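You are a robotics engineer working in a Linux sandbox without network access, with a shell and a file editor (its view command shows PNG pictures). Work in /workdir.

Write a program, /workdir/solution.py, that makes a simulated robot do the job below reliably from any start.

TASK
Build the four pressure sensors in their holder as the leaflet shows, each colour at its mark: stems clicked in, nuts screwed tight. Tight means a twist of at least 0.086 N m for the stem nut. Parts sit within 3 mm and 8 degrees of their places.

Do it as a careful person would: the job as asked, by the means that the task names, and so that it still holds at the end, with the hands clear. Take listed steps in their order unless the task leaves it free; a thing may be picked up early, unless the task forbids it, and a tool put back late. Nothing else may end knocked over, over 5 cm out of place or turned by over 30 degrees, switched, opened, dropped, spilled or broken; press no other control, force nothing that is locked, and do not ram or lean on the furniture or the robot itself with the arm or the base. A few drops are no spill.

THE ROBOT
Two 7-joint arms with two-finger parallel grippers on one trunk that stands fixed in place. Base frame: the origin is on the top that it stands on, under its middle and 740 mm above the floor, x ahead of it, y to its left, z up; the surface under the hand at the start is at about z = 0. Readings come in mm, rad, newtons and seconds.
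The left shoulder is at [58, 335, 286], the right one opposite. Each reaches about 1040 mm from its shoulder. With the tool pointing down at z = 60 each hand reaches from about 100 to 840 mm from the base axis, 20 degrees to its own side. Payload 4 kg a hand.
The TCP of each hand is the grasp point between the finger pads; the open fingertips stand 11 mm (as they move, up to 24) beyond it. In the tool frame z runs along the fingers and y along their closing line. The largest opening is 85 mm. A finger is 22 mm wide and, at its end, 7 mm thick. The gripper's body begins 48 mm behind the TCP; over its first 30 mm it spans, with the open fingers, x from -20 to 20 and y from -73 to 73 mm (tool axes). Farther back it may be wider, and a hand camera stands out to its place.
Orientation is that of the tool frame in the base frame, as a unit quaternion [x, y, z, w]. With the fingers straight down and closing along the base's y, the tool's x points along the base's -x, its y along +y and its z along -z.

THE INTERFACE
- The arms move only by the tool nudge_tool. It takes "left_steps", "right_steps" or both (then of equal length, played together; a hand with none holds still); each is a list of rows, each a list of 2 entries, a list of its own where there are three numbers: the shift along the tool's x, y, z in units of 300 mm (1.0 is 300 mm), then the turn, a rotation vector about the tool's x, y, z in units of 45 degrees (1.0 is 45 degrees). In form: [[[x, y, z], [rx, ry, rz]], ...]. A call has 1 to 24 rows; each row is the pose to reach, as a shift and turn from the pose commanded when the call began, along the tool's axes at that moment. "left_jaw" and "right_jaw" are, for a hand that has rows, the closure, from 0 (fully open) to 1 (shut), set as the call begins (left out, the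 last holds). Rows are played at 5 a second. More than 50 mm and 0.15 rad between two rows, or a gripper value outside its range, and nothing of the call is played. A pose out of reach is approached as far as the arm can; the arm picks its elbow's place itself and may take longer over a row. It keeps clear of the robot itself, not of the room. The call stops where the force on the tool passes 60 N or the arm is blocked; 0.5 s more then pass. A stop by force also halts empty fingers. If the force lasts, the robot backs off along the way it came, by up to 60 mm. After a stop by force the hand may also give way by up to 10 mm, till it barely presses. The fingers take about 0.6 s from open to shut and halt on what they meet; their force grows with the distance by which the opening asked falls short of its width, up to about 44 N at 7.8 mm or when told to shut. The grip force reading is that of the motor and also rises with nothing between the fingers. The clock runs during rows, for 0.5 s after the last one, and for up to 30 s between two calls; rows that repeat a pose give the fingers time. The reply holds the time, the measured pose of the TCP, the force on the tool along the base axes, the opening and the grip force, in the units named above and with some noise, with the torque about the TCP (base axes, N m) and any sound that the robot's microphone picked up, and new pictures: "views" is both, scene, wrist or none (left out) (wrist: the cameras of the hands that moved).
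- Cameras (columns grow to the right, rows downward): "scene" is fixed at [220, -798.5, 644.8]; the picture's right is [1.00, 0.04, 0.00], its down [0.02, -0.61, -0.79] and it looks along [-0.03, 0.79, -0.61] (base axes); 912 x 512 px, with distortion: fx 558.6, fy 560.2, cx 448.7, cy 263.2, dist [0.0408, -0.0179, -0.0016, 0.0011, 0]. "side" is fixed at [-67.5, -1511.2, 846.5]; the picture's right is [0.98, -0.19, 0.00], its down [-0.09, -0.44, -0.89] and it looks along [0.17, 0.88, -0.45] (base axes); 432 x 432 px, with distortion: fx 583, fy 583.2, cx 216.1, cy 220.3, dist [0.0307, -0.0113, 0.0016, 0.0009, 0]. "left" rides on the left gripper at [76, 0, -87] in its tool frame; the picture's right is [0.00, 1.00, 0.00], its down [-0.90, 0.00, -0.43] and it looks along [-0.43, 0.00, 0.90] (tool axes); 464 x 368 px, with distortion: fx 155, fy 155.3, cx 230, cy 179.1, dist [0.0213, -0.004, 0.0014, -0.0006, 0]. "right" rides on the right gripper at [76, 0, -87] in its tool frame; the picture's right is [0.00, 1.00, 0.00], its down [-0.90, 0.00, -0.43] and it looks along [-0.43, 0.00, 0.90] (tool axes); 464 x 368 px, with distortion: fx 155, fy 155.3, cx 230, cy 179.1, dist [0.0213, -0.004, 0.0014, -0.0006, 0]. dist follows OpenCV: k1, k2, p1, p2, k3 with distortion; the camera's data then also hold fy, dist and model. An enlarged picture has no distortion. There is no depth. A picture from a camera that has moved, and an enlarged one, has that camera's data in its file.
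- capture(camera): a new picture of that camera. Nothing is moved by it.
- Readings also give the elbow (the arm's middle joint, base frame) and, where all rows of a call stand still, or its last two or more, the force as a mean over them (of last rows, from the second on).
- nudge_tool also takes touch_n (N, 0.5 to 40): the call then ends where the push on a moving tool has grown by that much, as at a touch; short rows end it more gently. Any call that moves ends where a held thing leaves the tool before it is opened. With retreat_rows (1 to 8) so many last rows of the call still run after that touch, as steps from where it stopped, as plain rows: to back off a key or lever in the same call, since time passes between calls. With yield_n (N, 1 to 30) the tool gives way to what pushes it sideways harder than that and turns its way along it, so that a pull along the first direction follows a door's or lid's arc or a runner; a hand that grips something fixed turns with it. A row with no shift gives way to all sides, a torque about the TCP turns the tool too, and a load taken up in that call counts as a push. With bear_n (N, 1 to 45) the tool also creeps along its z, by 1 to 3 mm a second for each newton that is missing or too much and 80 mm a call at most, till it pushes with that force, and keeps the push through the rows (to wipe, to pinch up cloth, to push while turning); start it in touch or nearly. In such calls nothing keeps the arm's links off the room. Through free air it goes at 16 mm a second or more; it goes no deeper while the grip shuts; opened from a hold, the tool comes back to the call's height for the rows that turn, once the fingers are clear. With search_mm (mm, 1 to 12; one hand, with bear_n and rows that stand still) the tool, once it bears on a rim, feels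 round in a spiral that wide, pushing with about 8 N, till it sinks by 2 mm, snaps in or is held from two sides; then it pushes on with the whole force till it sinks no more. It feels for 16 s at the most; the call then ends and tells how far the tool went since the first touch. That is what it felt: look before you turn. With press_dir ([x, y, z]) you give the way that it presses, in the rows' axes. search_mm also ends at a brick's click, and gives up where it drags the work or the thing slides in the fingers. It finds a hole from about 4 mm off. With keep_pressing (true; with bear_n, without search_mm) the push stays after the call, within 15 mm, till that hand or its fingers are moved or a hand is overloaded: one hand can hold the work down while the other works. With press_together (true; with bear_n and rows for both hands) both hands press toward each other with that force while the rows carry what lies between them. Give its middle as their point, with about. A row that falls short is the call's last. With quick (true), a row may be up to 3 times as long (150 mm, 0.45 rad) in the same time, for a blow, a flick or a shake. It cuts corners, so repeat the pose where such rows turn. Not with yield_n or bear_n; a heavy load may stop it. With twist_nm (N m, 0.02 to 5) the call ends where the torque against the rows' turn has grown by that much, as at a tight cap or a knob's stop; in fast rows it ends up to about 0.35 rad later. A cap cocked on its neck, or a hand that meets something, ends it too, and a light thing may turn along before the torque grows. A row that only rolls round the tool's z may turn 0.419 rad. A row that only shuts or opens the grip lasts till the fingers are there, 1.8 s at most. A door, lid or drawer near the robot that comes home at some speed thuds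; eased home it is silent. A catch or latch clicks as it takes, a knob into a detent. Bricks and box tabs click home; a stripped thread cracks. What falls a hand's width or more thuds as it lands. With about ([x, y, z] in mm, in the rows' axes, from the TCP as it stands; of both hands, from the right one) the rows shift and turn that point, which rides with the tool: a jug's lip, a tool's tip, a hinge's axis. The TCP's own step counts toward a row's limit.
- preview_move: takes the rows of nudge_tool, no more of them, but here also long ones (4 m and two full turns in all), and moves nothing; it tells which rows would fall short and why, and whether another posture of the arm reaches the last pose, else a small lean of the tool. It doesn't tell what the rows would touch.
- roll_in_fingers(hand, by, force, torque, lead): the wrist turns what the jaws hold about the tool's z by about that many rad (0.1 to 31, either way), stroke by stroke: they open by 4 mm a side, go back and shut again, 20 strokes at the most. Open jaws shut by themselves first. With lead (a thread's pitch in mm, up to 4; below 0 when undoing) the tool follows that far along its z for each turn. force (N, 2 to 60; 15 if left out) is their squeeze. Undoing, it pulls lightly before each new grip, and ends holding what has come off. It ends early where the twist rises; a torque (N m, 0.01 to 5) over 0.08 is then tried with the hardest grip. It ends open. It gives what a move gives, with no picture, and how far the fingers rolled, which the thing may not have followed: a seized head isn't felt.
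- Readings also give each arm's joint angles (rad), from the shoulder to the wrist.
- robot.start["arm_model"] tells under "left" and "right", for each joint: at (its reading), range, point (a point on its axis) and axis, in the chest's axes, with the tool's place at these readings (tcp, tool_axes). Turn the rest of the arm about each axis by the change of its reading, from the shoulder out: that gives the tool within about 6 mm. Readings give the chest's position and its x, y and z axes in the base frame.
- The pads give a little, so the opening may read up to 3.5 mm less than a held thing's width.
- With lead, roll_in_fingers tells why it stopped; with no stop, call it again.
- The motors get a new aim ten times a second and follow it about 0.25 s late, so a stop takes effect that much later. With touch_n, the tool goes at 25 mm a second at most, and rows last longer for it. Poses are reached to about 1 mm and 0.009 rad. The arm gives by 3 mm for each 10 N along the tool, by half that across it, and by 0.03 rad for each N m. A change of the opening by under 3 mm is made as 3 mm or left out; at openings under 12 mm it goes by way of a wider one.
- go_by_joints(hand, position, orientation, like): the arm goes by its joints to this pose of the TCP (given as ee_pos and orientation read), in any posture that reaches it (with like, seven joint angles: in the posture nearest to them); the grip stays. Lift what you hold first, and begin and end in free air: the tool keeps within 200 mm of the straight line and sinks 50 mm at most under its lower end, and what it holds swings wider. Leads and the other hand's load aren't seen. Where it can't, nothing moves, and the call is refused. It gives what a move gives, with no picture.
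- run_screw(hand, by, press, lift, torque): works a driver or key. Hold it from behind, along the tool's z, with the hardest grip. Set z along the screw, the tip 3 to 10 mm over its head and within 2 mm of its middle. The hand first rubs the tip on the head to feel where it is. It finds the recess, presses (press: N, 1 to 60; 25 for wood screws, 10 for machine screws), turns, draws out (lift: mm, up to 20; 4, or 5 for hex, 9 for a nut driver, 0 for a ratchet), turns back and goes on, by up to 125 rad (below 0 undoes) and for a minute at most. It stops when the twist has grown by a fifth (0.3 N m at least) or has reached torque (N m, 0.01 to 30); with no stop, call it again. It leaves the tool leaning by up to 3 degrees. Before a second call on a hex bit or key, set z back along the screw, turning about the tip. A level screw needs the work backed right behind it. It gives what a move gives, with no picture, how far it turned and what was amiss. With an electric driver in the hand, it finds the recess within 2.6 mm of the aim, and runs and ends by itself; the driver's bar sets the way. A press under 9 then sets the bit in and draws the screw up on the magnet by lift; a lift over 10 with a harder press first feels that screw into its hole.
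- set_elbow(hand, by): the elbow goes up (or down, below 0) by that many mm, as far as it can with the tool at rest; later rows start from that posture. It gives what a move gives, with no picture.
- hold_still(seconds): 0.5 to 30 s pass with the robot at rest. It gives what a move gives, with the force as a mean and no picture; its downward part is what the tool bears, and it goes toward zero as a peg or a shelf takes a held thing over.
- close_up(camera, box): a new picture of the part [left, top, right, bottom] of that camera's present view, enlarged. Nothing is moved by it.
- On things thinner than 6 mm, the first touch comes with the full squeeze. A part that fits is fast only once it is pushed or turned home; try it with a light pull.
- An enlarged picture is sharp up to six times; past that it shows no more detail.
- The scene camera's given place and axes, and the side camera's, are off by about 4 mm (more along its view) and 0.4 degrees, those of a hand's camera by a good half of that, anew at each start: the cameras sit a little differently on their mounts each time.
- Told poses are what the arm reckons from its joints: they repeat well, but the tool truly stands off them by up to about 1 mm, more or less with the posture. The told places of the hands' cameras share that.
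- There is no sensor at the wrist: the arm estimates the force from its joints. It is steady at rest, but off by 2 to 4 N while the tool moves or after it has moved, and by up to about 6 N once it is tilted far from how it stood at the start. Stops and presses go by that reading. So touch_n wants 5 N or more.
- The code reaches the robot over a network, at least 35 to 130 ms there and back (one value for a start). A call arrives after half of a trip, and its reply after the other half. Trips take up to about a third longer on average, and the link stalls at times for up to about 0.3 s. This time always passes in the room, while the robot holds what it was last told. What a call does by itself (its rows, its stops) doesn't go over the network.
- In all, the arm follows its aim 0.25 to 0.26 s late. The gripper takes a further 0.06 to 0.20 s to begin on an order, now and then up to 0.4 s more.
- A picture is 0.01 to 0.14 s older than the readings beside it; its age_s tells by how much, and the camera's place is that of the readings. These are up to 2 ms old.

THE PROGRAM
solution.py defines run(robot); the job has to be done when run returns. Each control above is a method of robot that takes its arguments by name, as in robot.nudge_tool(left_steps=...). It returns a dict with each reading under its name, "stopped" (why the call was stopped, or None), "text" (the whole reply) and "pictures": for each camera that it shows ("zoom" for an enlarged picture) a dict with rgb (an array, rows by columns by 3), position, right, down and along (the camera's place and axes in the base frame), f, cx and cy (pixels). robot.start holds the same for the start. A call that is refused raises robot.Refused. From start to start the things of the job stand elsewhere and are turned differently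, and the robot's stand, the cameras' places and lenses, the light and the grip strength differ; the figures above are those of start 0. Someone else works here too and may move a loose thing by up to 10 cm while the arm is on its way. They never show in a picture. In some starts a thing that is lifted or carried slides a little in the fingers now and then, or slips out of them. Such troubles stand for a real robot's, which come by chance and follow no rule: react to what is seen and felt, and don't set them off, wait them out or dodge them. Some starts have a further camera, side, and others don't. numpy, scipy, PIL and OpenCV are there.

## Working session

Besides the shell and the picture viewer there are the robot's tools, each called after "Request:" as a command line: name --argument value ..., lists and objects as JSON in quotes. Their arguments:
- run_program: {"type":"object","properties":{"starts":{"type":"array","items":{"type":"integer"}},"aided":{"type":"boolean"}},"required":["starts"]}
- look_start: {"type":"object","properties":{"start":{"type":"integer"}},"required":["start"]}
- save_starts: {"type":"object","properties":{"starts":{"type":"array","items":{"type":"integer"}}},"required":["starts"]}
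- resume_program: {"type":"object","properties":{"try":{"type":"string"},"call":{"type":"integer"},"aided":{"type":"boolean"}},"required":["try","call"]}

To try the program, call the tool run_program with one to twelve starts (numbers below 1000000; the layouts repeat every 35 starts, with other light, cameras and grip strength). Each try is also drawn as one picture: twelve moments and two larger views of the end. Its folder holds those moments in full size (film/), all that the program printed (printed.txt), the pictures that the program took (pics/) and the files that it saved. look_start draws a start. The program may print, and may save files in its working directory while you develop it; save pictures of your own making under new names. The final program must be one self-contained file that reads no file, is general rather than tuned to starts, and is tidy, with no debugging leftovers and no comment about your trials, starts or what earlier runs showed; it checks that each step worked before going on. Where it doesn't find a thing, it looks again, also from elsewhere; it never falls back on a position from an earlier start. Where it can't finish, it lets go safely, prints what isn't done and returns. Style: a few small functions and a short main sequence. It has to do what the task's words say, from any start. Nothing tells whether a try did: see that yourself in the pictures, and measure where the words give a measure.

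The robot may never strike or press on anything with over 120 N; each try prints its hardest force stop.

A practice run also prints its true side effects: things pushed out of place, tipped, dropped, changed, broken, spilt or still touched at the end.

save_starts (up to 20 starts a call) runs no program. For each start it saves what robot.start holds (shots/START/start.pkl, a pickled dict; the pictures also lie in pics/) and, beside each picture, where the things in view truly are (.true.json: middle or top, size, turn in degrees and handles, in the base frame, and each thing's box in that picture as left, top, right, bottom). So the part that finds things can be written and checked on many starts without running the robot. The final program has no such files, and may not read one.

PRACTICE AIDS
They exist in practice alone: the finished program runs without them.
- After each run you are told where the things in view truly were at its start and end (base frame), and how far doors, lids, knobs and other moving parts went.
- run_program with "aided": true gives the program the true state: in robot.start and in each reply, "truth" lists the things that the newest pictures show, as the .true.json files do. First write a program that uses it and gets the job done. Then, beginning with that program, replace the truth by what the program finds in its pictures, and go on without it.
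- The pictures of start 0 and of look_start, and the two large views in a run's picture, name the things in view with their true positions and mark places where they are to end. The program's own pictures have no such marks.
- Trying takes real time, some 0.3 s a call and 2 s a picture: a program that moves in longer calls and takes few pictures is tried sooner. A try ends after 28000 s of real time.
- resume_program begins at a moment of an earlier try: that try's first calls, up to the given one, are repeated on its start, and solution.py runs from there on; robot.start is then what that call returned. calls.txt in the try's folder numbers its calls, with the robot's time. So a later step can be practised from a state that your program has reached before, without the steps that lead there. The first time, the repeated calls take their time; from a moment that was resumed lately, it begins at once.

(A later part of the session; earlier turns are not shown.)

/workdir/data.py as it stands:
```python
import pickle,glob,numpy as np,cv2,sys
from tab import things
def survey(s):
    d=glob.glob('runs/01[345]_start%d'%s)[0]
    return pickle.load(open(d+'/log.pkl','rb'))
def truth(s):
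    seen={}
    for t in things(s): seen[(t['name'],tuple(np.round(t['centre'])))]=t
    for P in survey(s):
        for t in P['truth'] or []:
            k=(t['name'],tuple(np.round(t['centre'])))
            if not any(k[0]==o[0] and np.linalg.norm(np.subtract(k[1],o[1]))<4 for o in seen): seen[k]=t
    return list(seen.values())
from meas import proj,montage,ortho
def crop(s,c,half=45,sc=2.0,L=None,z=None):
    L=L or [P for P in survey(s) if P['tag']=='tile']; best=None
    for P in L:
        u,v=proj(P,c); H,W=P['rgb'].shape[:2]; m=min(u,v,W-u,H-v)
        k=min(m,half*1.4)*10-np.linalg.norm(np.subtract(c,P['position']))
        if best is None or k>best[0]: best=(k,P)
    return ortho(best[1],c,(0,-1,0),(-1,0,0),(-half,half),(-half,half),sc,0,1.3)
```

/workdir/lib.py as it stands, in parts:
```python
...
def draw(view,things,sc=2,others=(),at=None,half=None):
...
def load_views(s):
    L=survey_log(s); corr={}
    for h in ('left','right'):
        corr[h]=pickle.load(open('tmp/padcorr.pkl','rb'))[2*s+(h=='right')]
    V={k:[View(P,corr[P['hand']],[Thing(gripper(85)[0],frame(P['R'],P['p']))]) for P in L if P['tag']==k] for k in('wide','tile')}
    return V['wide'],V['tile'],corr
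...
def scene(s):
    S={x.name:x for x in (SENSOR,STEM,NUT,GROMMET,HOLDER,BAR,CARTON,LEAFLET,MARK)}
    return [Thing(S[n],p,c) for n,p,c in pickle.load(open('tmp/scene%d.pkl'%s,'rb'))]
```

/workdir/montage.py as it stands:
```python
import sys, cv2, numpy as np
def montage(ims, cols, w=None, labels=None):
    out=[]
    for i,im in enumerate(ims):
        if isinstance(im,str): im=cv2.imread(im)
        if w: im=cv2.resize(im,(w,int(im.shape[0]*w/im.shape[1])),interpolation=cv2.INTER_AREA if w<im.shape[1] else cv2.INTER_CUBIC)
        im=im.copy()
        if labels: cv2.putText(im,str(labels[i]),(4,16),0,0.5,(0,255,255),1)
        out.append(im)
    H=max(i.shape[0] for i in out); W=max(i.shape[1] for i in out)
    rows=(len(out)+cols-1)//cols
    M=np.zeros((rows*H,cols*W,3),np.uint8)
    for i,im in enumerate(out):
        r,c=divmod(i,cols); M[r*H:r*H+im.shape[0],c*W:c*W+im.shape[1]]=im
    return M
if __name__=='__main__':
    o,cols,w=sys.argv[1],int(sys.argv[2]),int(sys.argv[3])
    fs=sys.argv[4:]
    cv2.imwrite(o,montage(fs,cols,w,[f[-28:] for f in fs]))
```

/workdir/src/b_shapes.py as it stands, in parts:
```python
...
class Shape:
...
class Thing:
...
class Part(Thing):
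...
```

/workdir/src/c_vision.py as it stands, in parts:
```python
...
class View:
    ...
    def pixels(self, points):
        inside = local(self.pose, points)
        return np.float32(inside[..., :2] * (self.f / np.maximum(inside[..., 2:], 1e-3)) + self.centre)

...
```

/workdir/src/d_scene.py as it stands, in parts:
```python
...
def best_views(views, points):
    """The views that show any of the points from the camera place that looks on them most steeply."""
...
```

```bash
cd /workdir && sed -i 's/if verbose or not seated or cl<3 or e1+e2>5/if verbose or (not seated and p.detours>1) or cl<2.5 or e1+e2>6/; s/print(n,.rows.,c.robot.rows,/print(n,"staged",sum(p.detours for p in c.parts),/' t_plan.py && timeout 580 python3 t_plan.py "range(35)" | awk '!s[substr($0,1,34)]++'
```

```text
1 staged 4 7s 
  yellow stem [ 286. -458.    6.] right w10 tilt 9/9 eff 0.1/0.1 clr 7.6 top 52 STAGED 0.2s 
0 staged 2 11s
2 staged 0 5s 
  FAIL yellow stem [945.  40.   6.] reach no hand can get there 0.1s 
3 staged 6 3s 
  yellow stem [ 257. -189.    6.] right w10 tilt 9/9 eff 0.1/0.1 clr 7.6 top 52 STAGED 0.2s 
  blue stem [ 272. -386.    6.] right w10 tilt 24/24 eff 0.3/0.3 clr 7.6 top 51 STAGED 0.1s 
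5 staged 3 4s 
  green stem [ 289. -170.    6.] right w10 tilt 9/9 eff 0.0/0.0 clr 7.6 top 52 STAGED 0.2s 
4 staged 4 7s 
  blue stem [ 310. -417.    6.] right w10 tilt 9/9 eff 0.1/0.1 clr 7.6 top 52 STAGED 0.2s 
  green grommet [304.  62.   4.] left w18 tilt 15/15 eff 0.1/0.1 clr 2.5 top 90  1.8s
6 staged 0 7s 
  FAIL green stem [ 320. -189.    6.] reach no hand can get there 1.3s 
  blue stem [ 223. -225.    6.] right w10 tilt 36/60 eff 2.9/3.7 clr 7.0 top 55  0.2s 
8 staged 7 5s 
  red stem [ 286. -325.    6.] left w10 tilt 6/6 eff 0.0/0.0 clr 7.4 top 52 STAGED 0.2s 
  yellow stem [ 262. -451.    6.] right w10 tilt 9/9 eff 0.5/0.5 clr 7.6 top 52 STAGED 0.2s 
7 staged 5 16s 
  FAIL green stem [ 383. -133.   14.] reach no hand can get there 3.8s 
  red stem [ 287. -210.    6.] right w10 tilt 9/9 eff 0.0/0.0 clr 7.6 top 52 STAGED 0.2s 
  red stem [ 287. -210.    6.] left w10 tilt 6/6 eff 0.0/0.0 clr 7.4 top 52 STAGED 0.2s 
9 staged 3 6s
10 staged 4 4s 
  green stem [ 252. -193.    6.] left w10 tilt 6/6 eff 0.0/0.0 clr 7.4 top 52 STAGED 0.2s 
11 staged 4 6s 
  red stem [ 261. -417.    6.] right w10 tilt 24/24 eff 0.3/0.4 clr 7.6 top 51 STAGED 0.2s 
  red stem [ 281. -437.    6.] right w10 tilt 9/9 eff 0.1/0.1 clr 7.6 top 52 STAGED 0.2s
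12 staged 1 4s
14 staged 1 5s 
  blue stem [ 318. -329.    6.] left w54 tilt 6/6 eff 0.3/0.3 clr 2.1 top 55 STAGED 1.0s
13 staged 0 9s 
  FAIL green stem [ 406. -277.    6.] reach no hand can get there 1.4s 
15 staged 4 6s 
  red stem [ 270. -180.    6.] right w10 tilt 9/9 eff 0.0/0.0 clr 7.6 top 52 STAGED 0.2s 
16 staged 7 6s 
  red stem [ 406. -390.    6.] right w54 tilt 6/6 eff 0.4/0.6 clr 0.8 top 55 STAGED 0.6s 
  green stem [ 269. -442.    6.] right w10 tilt 9/9 eff 0.2/0.2 clr 7.6 top 52 STAGED 0.2s 
  blue stem [ 280. -370.    6.] right w10 tilt 24/24 eff 0.3/0.3 clr 7.6 top 51 STAGED 0.3s 
18 staged 3 4s 
  FAIL red stem [ 334. -486.    6.] reach no hand can get there 0.3s 
  blue stem [ 274. -389.    6.] right w10 tilt 24/24 eff 0.3/0.3 clr 7.6 top 51 STAGED 0.2s 
17 staged 5 6s 
  green stem [ 255. -149.    6.] left w10 tilt 6/6 eff 0.0/0.0 clr 7.4 top 52 STAGED 0.2s 
  green stem [ 255. -129.    6.] left w10 tilt 6/6 eff 0.0/0.0 clr 7.4 top 52 STAGED 0.4s 
  FAIL yellow nut [ 227. -228.   11.] reach no hand can get there 0.0s 
19 staged 4 4s 
  blue stem [ 209. -213.    6.] left w10 tilt 6/6 eff 0.0/0.0 clr 7.4 top 52 STAGED 0.2s 
  blue stem [ 209. -193.    6.] left w10 tilt 6/6 eff 0.0/0.0 clr 7.4 top 52 STAGED 0.2s
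20 staged 5 6s 
  blue stem [ 290. -390.    6.] right w10 tilt 9/9 eff 0.1/0.1 clr 7.6 top 52 STAGED 0.2s 
21 staged 1 6s 
  FAIL blue stem [ 394. -292.    6.] reach no hand can get there 0.8s 
22 staged 5 5s 
  FAIL yellow stem [ 357. -339.    6.] carry no hand can get there 0.5s 
  blue stem [ 311. -403.    6.] right w10 tilt 9/9 eff 0.1/0.1 clr 7.6 top 52 STAGED 0.2s 
23 staged 2 7s 
  FAIL yellow stem [ 291. -424.    6.] reach no hand can get there 0.4s 
24 staged 3 9s 
  FAIL green stem [ 373. -303.    6.] reach no hand can get there 1.3s 
  blue grommet [369.  45.   4.] left w18 tilt 15/15 eff 0.1/0.1 clr 2.0 top 90  1.9s
25 staged 3 7s 
  green stem [ 262. -342.    6.] right w10 tilt 24/24 eff 0.3/0.8 clr 7.1 top 52 STAGED 0.2s
26 staged 3 5s 
  green stem [ 254. -196.    6.] left w10 tilt 6/6 eff 0.0/0.0 clr 7.4 top 52 STAGED 0.2s 
28 staged 1 4s 
  FAIL red stem [834.  79.   6.] reach no hand can get there 0.2s 
  FAIL yellow stem [946. -31.   6.] reach no hand can get there 0.1s 
27 staged 1 6s 
  FAIL green stem [ 413. -261.    6.] reach no hand can get there 1.1s 
29 staged 7 5s 
  yellow stem [ 405. -495.    6.] right w54 tilt 6/6 eff 0.4/3.2 clr 1.2 top 55 STAGED 0.6s 
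  blue stem [ 341. -394.    6.] right w54 tilt 6/6 eff 1.0/0.4 clr 1.3 top 55 STAGED 0.7s 
  red stem [ 276. -486.    6.] right w10 tilt 9/9 eff 0.0/0.1 clr 7.6 top 52 STAGED 0.1s 
  blue stem [ 261. -114.    6.] left w10 tilt 6/6 eff 0.0/0.0 clr 7.4 top 52 STAGED 0.2s 
  red stem [ 256. -486.    6.] right w10 tilt 9/9 eff 0.1/0.1 clr 7.6 top 52 STAGED 0.1s 
30 staged 2 8s 
  FAIL red stem [ 374. -366.    6.] carry no hand can get there 0.6s 
31 staged 6 5s 
  red stem [ 206. -519.    6.] right w10 tilt 9/9 eff 0.5/0.2 clr 7.6 top 52 STAGED 0.1s 
  blue stem [ 269. -334.    6.] left w10 tilt 6/6 eff 0.0/0.0 clr 7.0 top 53 STAGED 0.2s 
  red stem [ 226. -539.    6.] right w10 tilt 9/9 eff 0.2/0.2 clr 7.6 top 52 STAGED 0.1s
32 staged 4 5s 
  red stem [ 405. -442.    6.] right w54 tilt 6/6 eff 0.9/1.3 clr 2.0 top 55 STAGED 0.4s 
  green stem [ 443. -363.    6.] right w54 tilt 6/6 eff 0.6/1.7 clr 2.4 top 95 STAGED 0.5s 
  green stem [ 283. -403.    6.] right w10 tilt 36/36 eff 0.6/0.6 clr 7.0 top 52 STAGED 0.2s
33 staged 3 4s 
  FAIL yellow stem [933.  66.   6.] reach no hand can get there 0.1s 
  green stem [774. -72.   6.] right w10 tilt 24/24 eff 0.3/0.3 clr 7.6 top 51 STAGED 0.2s 
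34 staged 2 5s
```

```bash
cd /workdir && cat >> lib.py <<'E'
Thing.__repr__=Part.__repr__=lambda s:getattr(s,'name','') or s.colour+' '+s.shape.name
Shape.__repr__=lambda s:s.name
E
python3 - <<'E' 2>&1 | head -30
from lib import *
F=[(2,945,40),(6,320,-189),(7,383,-133),(13,406,-277),(16,406,-390),(18,334,-486),(17,227,-228),(21,394,-292),(22,357,-339),(23,291,-424),(24,373,-303),(28,834,79),(28,946,-31),(27,413,-261),(29,405,-495),(29,341,-394),(30,374,-366),(33,933,66)]
ims=[]
for s,x,y in F:
    W,T,c=load_views(s); p=np.array([x,y,6.]); V=best_views(T,p); v=min(V,key=lambda v:abs(v.pixels(p)-v.rgb.shape[1::-1]/np.float32(2)).max())
    ims.append(draw(v,[t for t in scene(s) if t.shape is not MARK],3,at=p,half=150))
cv2.imwrite('tmp/m1.png',montage(ims,6,None,F))
E
```

```text
(no output)
```

View /workdir/tmp/m1.png

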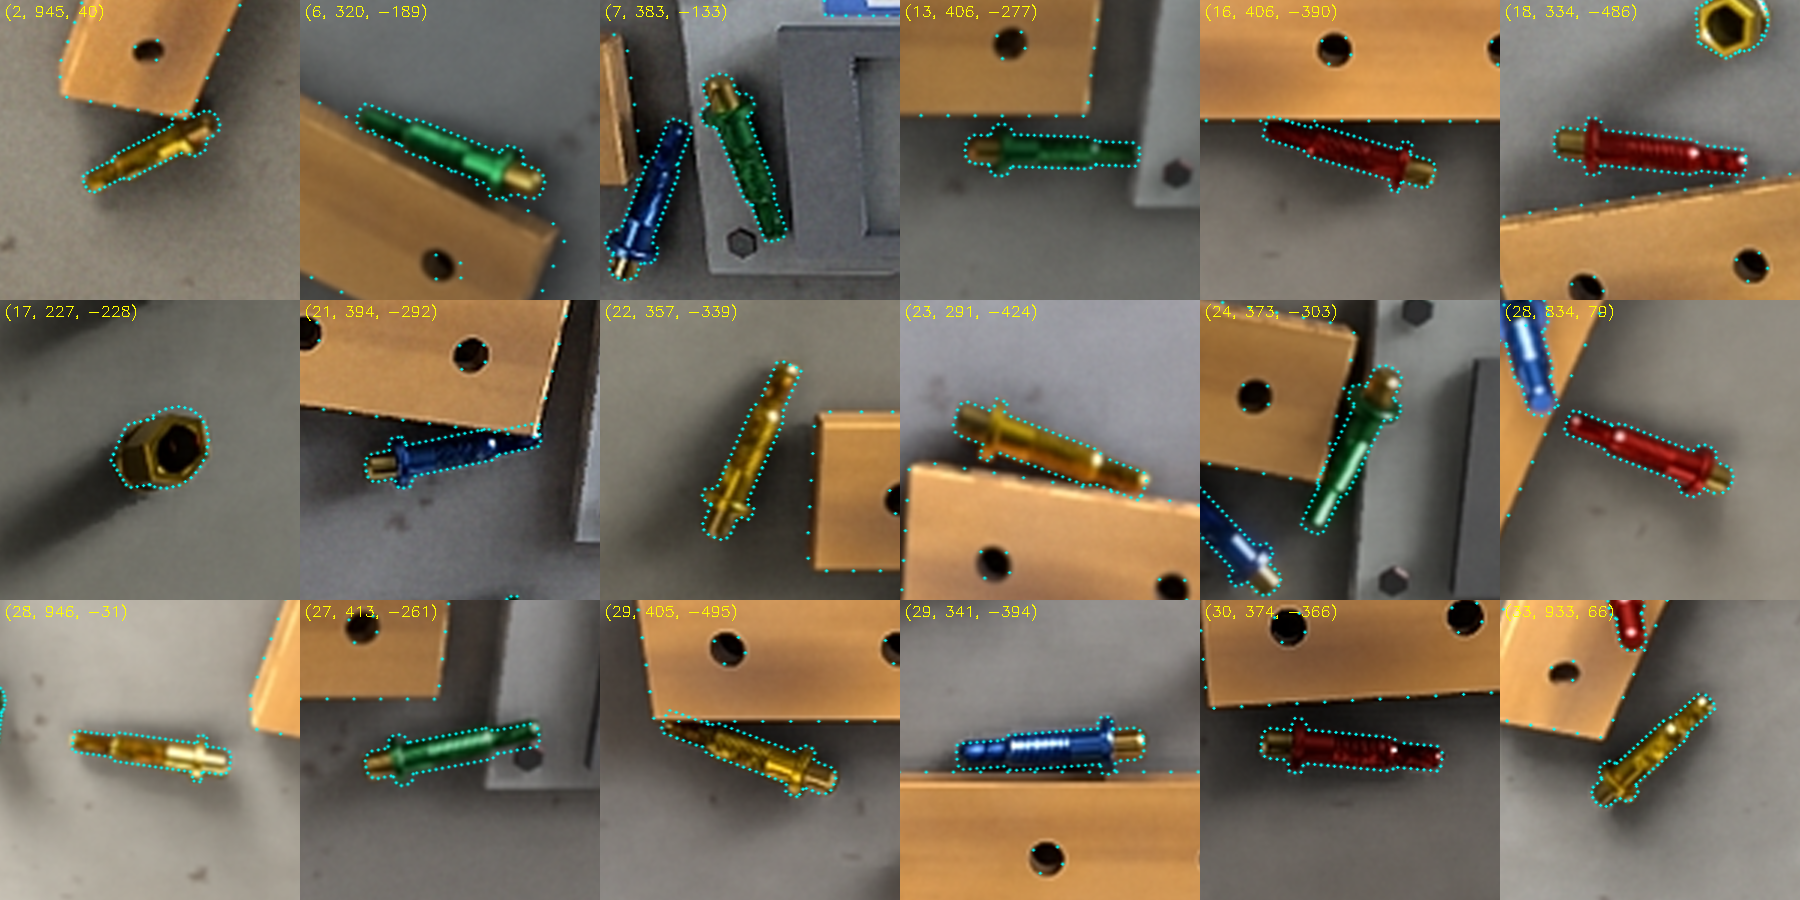

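```bash
cd /workdir; wc -l src/*.py; cat src/a_geom.py src/b_shapes.py
```

```text
  143 src/a_geom.py
  211 src/b_shapes.py
  158 src/c_vision.py
  168 src/d_scene.py
  216 src/e_robot.py
  315 src/f_job.py
 1211 total
"""Builds four pressure sensors in their holder: sensors, stems, grommets, nuts. Lengths in mm, angles in rad."""
from dataclasses import dataclass, replace
from functools import lru_cache
from itertools import islice, permutations, product

import cv2
import numpy as np
from numpy.linalg import inv, norm
from scipy.spatial import ConvexHull
from scipy.spatial.transform import Rotation as Rot

X, Y, UP = np.eye(3)
DEG = np.pi / 180


# ---------------------------------------------------------------- geometry

def unit(v):
    v = np.asarray(v, float)
    return v / np.maximum(norm(v, axis=-1, keepdims=True), 1e-9)


def wrap(angle, period=2 * np.pi):
    return (angle + period / 2) % period - period / 2


def turn(axis, angle):
    """Rotation matrix about a unit axis; a stack of them for an array of angles."""
    k = np.cross(np.eye(3), axis)
    angle = np.asarray(angle, float)[..., None, None]
    return np.eye(3) + np.sin(angle) * k + (1 - np.cos(angle)) * (k @ k)


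def frame(rotation=np.eye(3), origin=(0, 0, 0)):
    rotation, origin = np.asarray(rotation, float), np.asarray(origin, float)
    out = np.zeros(np.broadcast_shapes(rotation.shape[:-2], origin.shape[:-1]) + (4, 4))
    out[..., :3, :3], out[..., :3, 3], out[..., 3, 3] = rotation, origin, 1
    return out


def carried(pose, points):
    """Points given in a frame (or a stack of frames), in the frame's parent."""
    return points @ np.swapaxes(pose[..., :3, :3], -1, -2) + pose[..., None, :3, 3]


def local(pose, points):
    return (points - pose[:3, 3]) @ pose[:3, :3]


def shifted(pose, shift):
    return frame(origin=shift) @ pose


def grid(*axes):
    return np.stack(np.meshgrid(*axes, indexing="ij"), -1).reshape(-1, len(axes)).astype(float)


def span(low, high, step):
    return np.linspace(low, high, int(np.ceil(abs(high - low) / step - 1e-6)) + 1)


def raised(pose, height):
    return shifted(pose, height * UP)


def spins(count):
    return frame(turn(UP, np.arange(count) * 2 * np.pi / count))


def angle_between(first, second):
    return np.arccos(np.clip((np.sum(first[..., :3, :3] * second[..., :3, :3], (-1, -2)) - 1) / 2, -1, 1))


def gap_between(first, second):
    return norm(first[..., :3, 3] - second[..., :3, 3], axis=-1)


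def strides(first, second, stride):
    """How many rows it takes to get from one pose to another."""
    return np.maximum(gap_between(first, second) / stride, angle_between(first, second) / 0.13)


def line(first, last, stride=25):
    """The rows of a straight move."""
    shares = np.linspace(0, 1, int(strides(first, last, stride)) + 2)[1:, None]
    swing = Rot.from_matrix(first[:3, :3].T @ last[:3, :3]).as_rotvec()
    return frame(first[:3, :3] @ Rot.from_rotvec(shares * swing).as_matrix(), first[:3, 3] + shares * (last - first)[:3, 3])


def cheapest(costs, penalty):
    """The least total of cost and penalty, and its index; penalties are worked out only as far as needed."""
    totals, known = np.array(costs, float), set()
    while np.isfinite(totals).any():
        index = np.unravel_index(totals.argmin(), totals.shape)
        if index in known:
            return totals[index], index
        known.add(index)
        totals[index] += penalty(*index)
    return np.inf, (None,) * totals.ndim


class Linkage:
    """An arm with its elbow on top. A posture holds its heading, shoulder, elbow and three wrist angles."""

    COMFORT = np.array([[-1.8, -1.0, 0.6, -1.7, 0.4, -2.5], [1.8, 1.5, 2.35, 1.7, 1.7, 2.5]])
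    LEEWAY = np.array([[0.8, 1.0, 0.3, 0.8, 0.28, 0.4], [0.8, 0.5, 0.13, 0.8, 0.25, 0.4]])

    def __init__(self, model, chest):
        joints = carried(chest, np.array([*model["point"][1::2], model["tcp"]]))
        self.shoulder, (self.upper, self.fore, self.hand) = joints[0], norm(np.diff(joints, axis=0), axis=1)
        self.roll_sign = -np.sign(model["axis"][0][2])

    def wrists(self, poses):
        return poses[..., :3, 3] - self.hand * poses[..., :3, 2]

    def postures(self, poses):
        x, y, z = np.moveaxis(self.wrists(poses) - self.shoulder, -1, 0)
        cosine = (x * x + y * y + z * z - self.upper ** 2 - self.fore ** 2) / (2 * self.upper * self.fore)
        heading, bend = np.arctan2(y, x), np.arccos(np.clip(cosine, -1, 1))
        lean = np.arctan2(np.hypot(x, y), z) - np.arctan2(self.fore * np.sin(bend), self.upper + self.fore * np.cos(bend))
        hand = turn(Y, -lean - bend) @ turn(UP, -heading) @ poses[..., :3, :3] @ turn(UP, np.pi)
        return np.stack([heading, lean, bend, np.arctan2(hand[..., 1, 2], hand[..., 0, 2]),
                         np.arccos(np.clip(hand[..., 2, 2], -1, 1)), np.arctan2(hand[..., 2, 1], -hand[..., 2, 0])], -1)

    def forward(self, postures):
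        """The elbows' places and the tool's poses."""
        heading, lean, bend, twist, flex, roll = np.moveaxis(postures, -1, 0)
        upper = turn(UP, heading) @ turn(Y, lean)
        fore = upper @ turn(Y, bend)
        hand = fore @ turn(UP, twist) @ turn(Y, flex) @ turn(UP, roll + np.pi)
        elbows = self.shoulder + self.upper * upper[..., 2]
        return elbows, frame(hand, elbows + self.fore * fore[..., 2] + self.hand * hand[..., 2])

    def strain(self, postures):
        """0 for a comfortable posture, 1 close to a joint's limit."""
        return np.maximum((self.COMFORT[0] - postures) / self.LEEWAY[0],
                          (postures - self.COMFORT[1]) / self.LEEWAY[1]).max(-1).clip(0)

    def spine(self, poses):
        """Points along the forearm and the outer half of the upper arm."""
        elbows, shares = self.forward(self.postures(poses))[0], np.linspace(0, 1, 6)[:, None, None]
        return np.vstack([elbows + shares * (self.wrists(poses) - elbows),
                          elbows + shares * (self.shoulder - elbows) / 2]).reshape(-1, 3)


# ---------------------------------------------------------------- shapes

class Solid:
    """A convex piece of a thing; look names what sets it off from its background in a picture."""

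    def __init__(self, *loops, look=None):
        self.corners, self.look = np.vstack(loops), look
        self.planes = np.unique(ConvexHull(self.corners).equations.round(5), axis=0).astype(np.float32)

    def distance(self, points):
        return (self.planes[:, :3] @ points.T + self.planes[:, 3:]).max(0)

    def hides(self, eye, points, slack):
        """Which lines of sight enter the solid more than slack before their points."""
        rates = self.planes[:, :3] @ unit(points - eye).T + 1e-9
        crossings = -(self.planes[:, :3] @ eye + self.planes[:, 3])[:, None] / rates
        enter, leave = np.where(rates < 0, crossings, 0).max(0), np.where(rates > 0, crossings, np.inf).min(0)
        return enter < np.minimum(leave, norm(points - eye, axis=1) - slack)

    def rim(self, eye):
        """The corners on the contour, anticlockwise as the eye sees them."""
        rays = self.corners - eye
        ahead = unit(rays.mean(0))
        aside = unit(np.cross(ahead, rays[0] + 0.1))
        flat = rays @ np.stack([aside, np.cross(aside, ahead)], 1) / (rays @ ahead)[:, None]
        return self.corners[cv2.convexHull(np.float32(1000 * flat), returnPoints=False)[:, 0]]


def ring(radius, z, sides=18, x=0, y=0):
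    angles = np.arange(sides) * 2 * np.pi / sides
    return np.stack([x + radius * np.cos(angles), y + radius * np.sin(angles), np.full(sides, z)], 1)


def oblong(length, width, z, x=0, y=0):
    return np.array([[x + a * length / 2, y + b * width / 2, z] for a, b in ((1, 1), (-1, 1), (-1, -1), (1, -1))])


def block(length, width, low, high, x=0, y=0, look=None):
    return Solid(oblong(length, width, low, x, y), oblong(length, width, high, x, y), look=look)


def lathed(*profile, sides=18, look=None):
    return Solid(*[ring(radius, z, sides) for radius, z in profile], look=look)


@dataclass(eq=False)
class Shape:
    name: str
    solids: list
    prints: tuple = ()      # flat figures on it, each with its look
    grain: float = 2.0      # spacing of the points that trace its outline
    sides: int = 1          # in how many turns about its z it looks the same
    rests: tuple = ()       # ways to lie on a level support, the most useful first
    holds: tuple = ()       # closing direction, middle, width and drawback of each way to grip it
    seat: float = 0.0       # height of its foot when built in
    mouth: float = 0.0      # height of its foot where it begins to go in
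    berth: float = 0.0      # room that the arms leave round it

    def __post_init__(self):
        self.corners = np.vstack([solid.corners for solid in self.solids])
        self.middle = (self.corners.min(0) + self.corners.max(0)) / 2
        self.radius = norm(self.corners - self.middle, axis=1).max()
        self.height = self.corners[:, 2].max()


@dataclass(eq=False)
class Thing:
    shape: Shape
    pose: np.ndarray = None
    colour: str = "dark"

    @property
    def middle(self):
        return carried(self.pose, self.shape.middle)[0]

    @property
    def corners(self):
        return carried(self.pose, self.shape.corners)

    def at(self, pose):
        return replace(self, pose=pose)

    def distance(self, points):
        inside = np.float32(local(self.pose, points))
        return np.min([solid.distance(inside) for solid in self.shape.solids], 0)


@dataclass(eq=False)
class Part(Thing):
    name: str = ""
    base: Thing = None          # what it is built on
    seat: np.ndarray = None     # its place on the base
    placed: bool = False
    done: bool = False
    detours: int = 0            # how often it has been put down on the table

    @property
    def goal(self):
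        return self.base.pose @ self.seat


def hidden(eye, points, things):
    """Which of the points the things hide from the eye."""
    covered, rays = np.zeros(len(points), bool), unit(points - eye)
    for thing in things:
        offset = thing.middle - eye
        if thing.shape is not TABLE and (offset @ offset - (rays @ offset) ** 2 < thing.shape.radius ** 2).any():
            own_eye, own_points = local(thing.pose, eye), local(thing.pose, points)
            for solid in thing.shape.solids:
                covered |= solid.hides(own_eye, own_points, 1.5)
    return covered


def resting(middle, height, axis=X, degrees=0):
    """A pose with the point at that height of the shape's axis above the origin."""
    return frame(turn(axis, degrees * DEG), height * UP) @ frame(origin=-middle * UP)


COLOURS = ("red", "yellow", "green", "blue")
POCKETS = (-105, -35, 35, 105)
MARK_ROW = -49
BAR_HOLES = (-75, -25, 25, 75)
ROUND = 24
HEXAGON = 7.4 / np.cos(30 * DEG)
SLOPE = turn(X, 63 * DEG)

SENSOR = Shape(
    "sensor",
    [Solid(oblong(50, 20, 0), oblong(50, 20, 17), *[oblong(a, b, z) for a, b in ((56, 20), (50, 26)) for z in (3, 14)],
           look="own")],
    prints=[(oblong(9.2, 18.4, 17, x), "plain") for x in (-18, 18)] + [(ring(4.8, 17), "dark")],
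    grain=4, sides=2, seat=8, mouth=15,
    rests=[resting(8.5, 8.5), resting(8.5, 13, X, 90), resting(8.5, 8.5, X, 180), resting(8.5, 28, Y, 90)],
    holds=[(Y, (x, 0, z), 26, abs(x) / 20) for x in (-14, 0, 14) for z in (6, 12)]
    + [(X, (0, 0, z), 56, 0.7) for z in (6, 12)] + [(UP, (0, y, 8.5), 17, 1) for y in (-4, 4)])
STEM = Shape(
    "stem",
    [lathed((3, 0), (4.45, 1.5), (4.45, 9), look="brass"), lathed((8, 9), (8, 12), look="own"),
     lathed((5, 12), (5, 39), (3.7, 41), look="own"), lathed((3.7, 41), (3.7, 54), look="own")],
    sides=ROUND, seat=16, mouth=25,
    rests=[resting(27, 6.4, Y, 96)],
    holds=[(Y, (0, 0, 33), 10, 0), (Y, (0, 0, 25), 10, 0), (Y, (0, 0, 48), 7.4, 2), (Y, (0, 0, 10.5), 16, 2),
           (UP, (0, 0, 27), 54, 1.5), (-UP, (0, 0, 27), 54, 1.5)])
GROMMET = Shape(
    "grommet", [lathed((7.9, 0), (8.9, 1), (8.9, 8), (7.9, 9), look="dark")],
    prints=[(ring(5.7, 8.3), "dark"), (ring(5.7, 0.7)[::-1], "dark")],
    sides=ROUND, seat=28, mouth=70,
    rests=[resting(4.5, 4.5), resting(4.5, 8.9, X, 90)],
    holds=[(Y, (0, 0, 6), 17.8, 0)])
NUT = Shape(
    "nut", [lathed((9, 0), (9, 2), look="own"), lathed((HEXAGON, 2), (HEXAGON, 20), (7.6, 21), sides=6, look="own")],
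    grain=1.5, sides=6, seat=37, mouth=70,
    rests=[resting(10.5, 10.5), resting(10.5, 8.3, X, 95), resting(10.5, 10.5, X, 180)],
    holds=[(Y, (0, 0, 12), 14.8, 0), (Y, (0, 0, 17), 14.8, 0.5), (X, (0, 0, 12), 2 * HEXAGON, 4)])
HOLDER = Shape(
    "holder",
    [block(340, 106, 0, 8, y=-9), block(280, 72, 8, 15)]
    + [Solid(ring(5, 8, 6, x, y), ring(5, 11.5, 6, x, y)) for x in (-159, 159) for y in (34, -50)],
    prints=[(oblong(44, 20, 8.3, x, MARK_ROW), "vivid") for x in POCKETS], grain=4)
POCKET_RIMS = replace(HOLDER, prints=HOLDER.prints + [(oblong(27.2, 57, 15, x), "any") for x in POCKETS], grain=8)
MARK = Shape("mark", [block(44, 20, 0, 1)])
BAR = Shape("stem block", [block(200, 44, 0, 16, look="wood")],
            prints=[(ring(4.8, 16, x=x), "dark") for x in BAR_HOLES], grain=8, sides=2)
CARTON = Shape("carton", [block(150, 120, 0, 80, look="wood")], grain=15, sides=2, berth=12)
LEAFLET = Shape("leaflet", [Solid(oblong(420, 193, 0, y=96.5), oblong(420, 297, 0, y=148.5) @ SLOPE.T)],
                prints=[(oblong(420, 297, 1, y=148.5) @ SLOPE.T, "light"), (oblong(135, 43, 1, 125, 66) @ SLOPE.T, "dark")],
                grain=25, berth=8)
TABLE = Shape("table", [block(4000, 4000, -50, 0)])
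TRUNK = Shape("trunk", [lathed((51, 0), (51, 60)), block(180, 48, 76, 96, x=-20), Solid(ring(18, 96), ring(18, 950, x=-180))],
              berth=8)
COLUMN = Shape("column", [lathed((47, 0), (47, 335))], berth=8)
FIXTURES = [Thing(TABLE, frame()), Thing(TRUNK, frame())] + [Thing(COLUMN, frame(origin=(60, y, 0))) for y in (-330, 330)]


def fingertip(opening):
    """How far the fingertips stand beyond the TCP."""
    return np.sqrt(57.15 ** 2 - (opening / 2 - 6) ** 2) - 32.8


@lru_cache(None)
def gripper(opening):
    """The hand at that opening: the fingers as its camera sees them, and balls (centre, radius) that fill all of it."""
    half, tip = opening / 2, fingertip(opening)
    finger = [(11, half, half + 7, tip - 40, tip, 1), (9, half + 7, half + 14, tip - 40, tip - 7, 2),
              (11, half + 7, half + 20, tip - 40, tip - 20, 4), (20, half + 2, half + 28, tip - 62, tip - 33, 8),
              (20, half / 2 + 4, max(half + 32, 66), -90, tip - 58, 12)]
    boxes = [((-x, min(side * a, side * b), back), (x, max(side * a, side * b), front), radius)
             for x, a, b, back, front, radius in finger for side in (-1, 1)] + [((-30, -38, -90), (30, 38, -48), 14)]
    fingers = Shape("hand", [Solid(grid(*zip(low, high))) for low, high, _ in boxes])
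    boxes += [((-60, -18, -116), (103, 18, -74), 12), ((-40, -40, -140), (40, 40, -76), 20),
              ((20, -47, -175), (85, 47, -135), 14), ((-46, -46, -350), (46, 46, -120), 46)]
    balls = [grid(*[span(a + radius, b - radius, max(5, 1.3 * radius)) for a, b in zip(low, high)], [radius])
             for low, high, radius in boxes]
    return fingers, np.vstack(balls)


@lru_cache(None)
def grasps(shape):
    """The tool poses, in a part's frame, in which the pads can hold it, with the width and drawback of each."""
    found = []
    for (closing, middle, width, drawback), angle, aside, depth in product(
            shape.holds, span(0, 345, 15) * DEG, span(-8, 8, 4), (2.5, 4, 6.5)):
        ahead = turn(closing, angle) @ np.roll(closing, 1)
        tool = frame(np.stack([np.cross(closing, ahead), closing, ahead], 1), middle)
        tool = tool @ frame(origin=(aside, 0, depth - fingertip(width)))
        corners = (local(tool, shape.corners)[:, None] + grid([-1, 1], [0], [-1, 1])).reshape(-1, 3)
        if Thing(gripper(width)[0], frame()).distance(corners).min() > -0.3:
            found.append((tool, width, drawback + (aside / 9) ** 2 + 3 / depth))
    return [np.array(column) for column in zip(*found)]
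```

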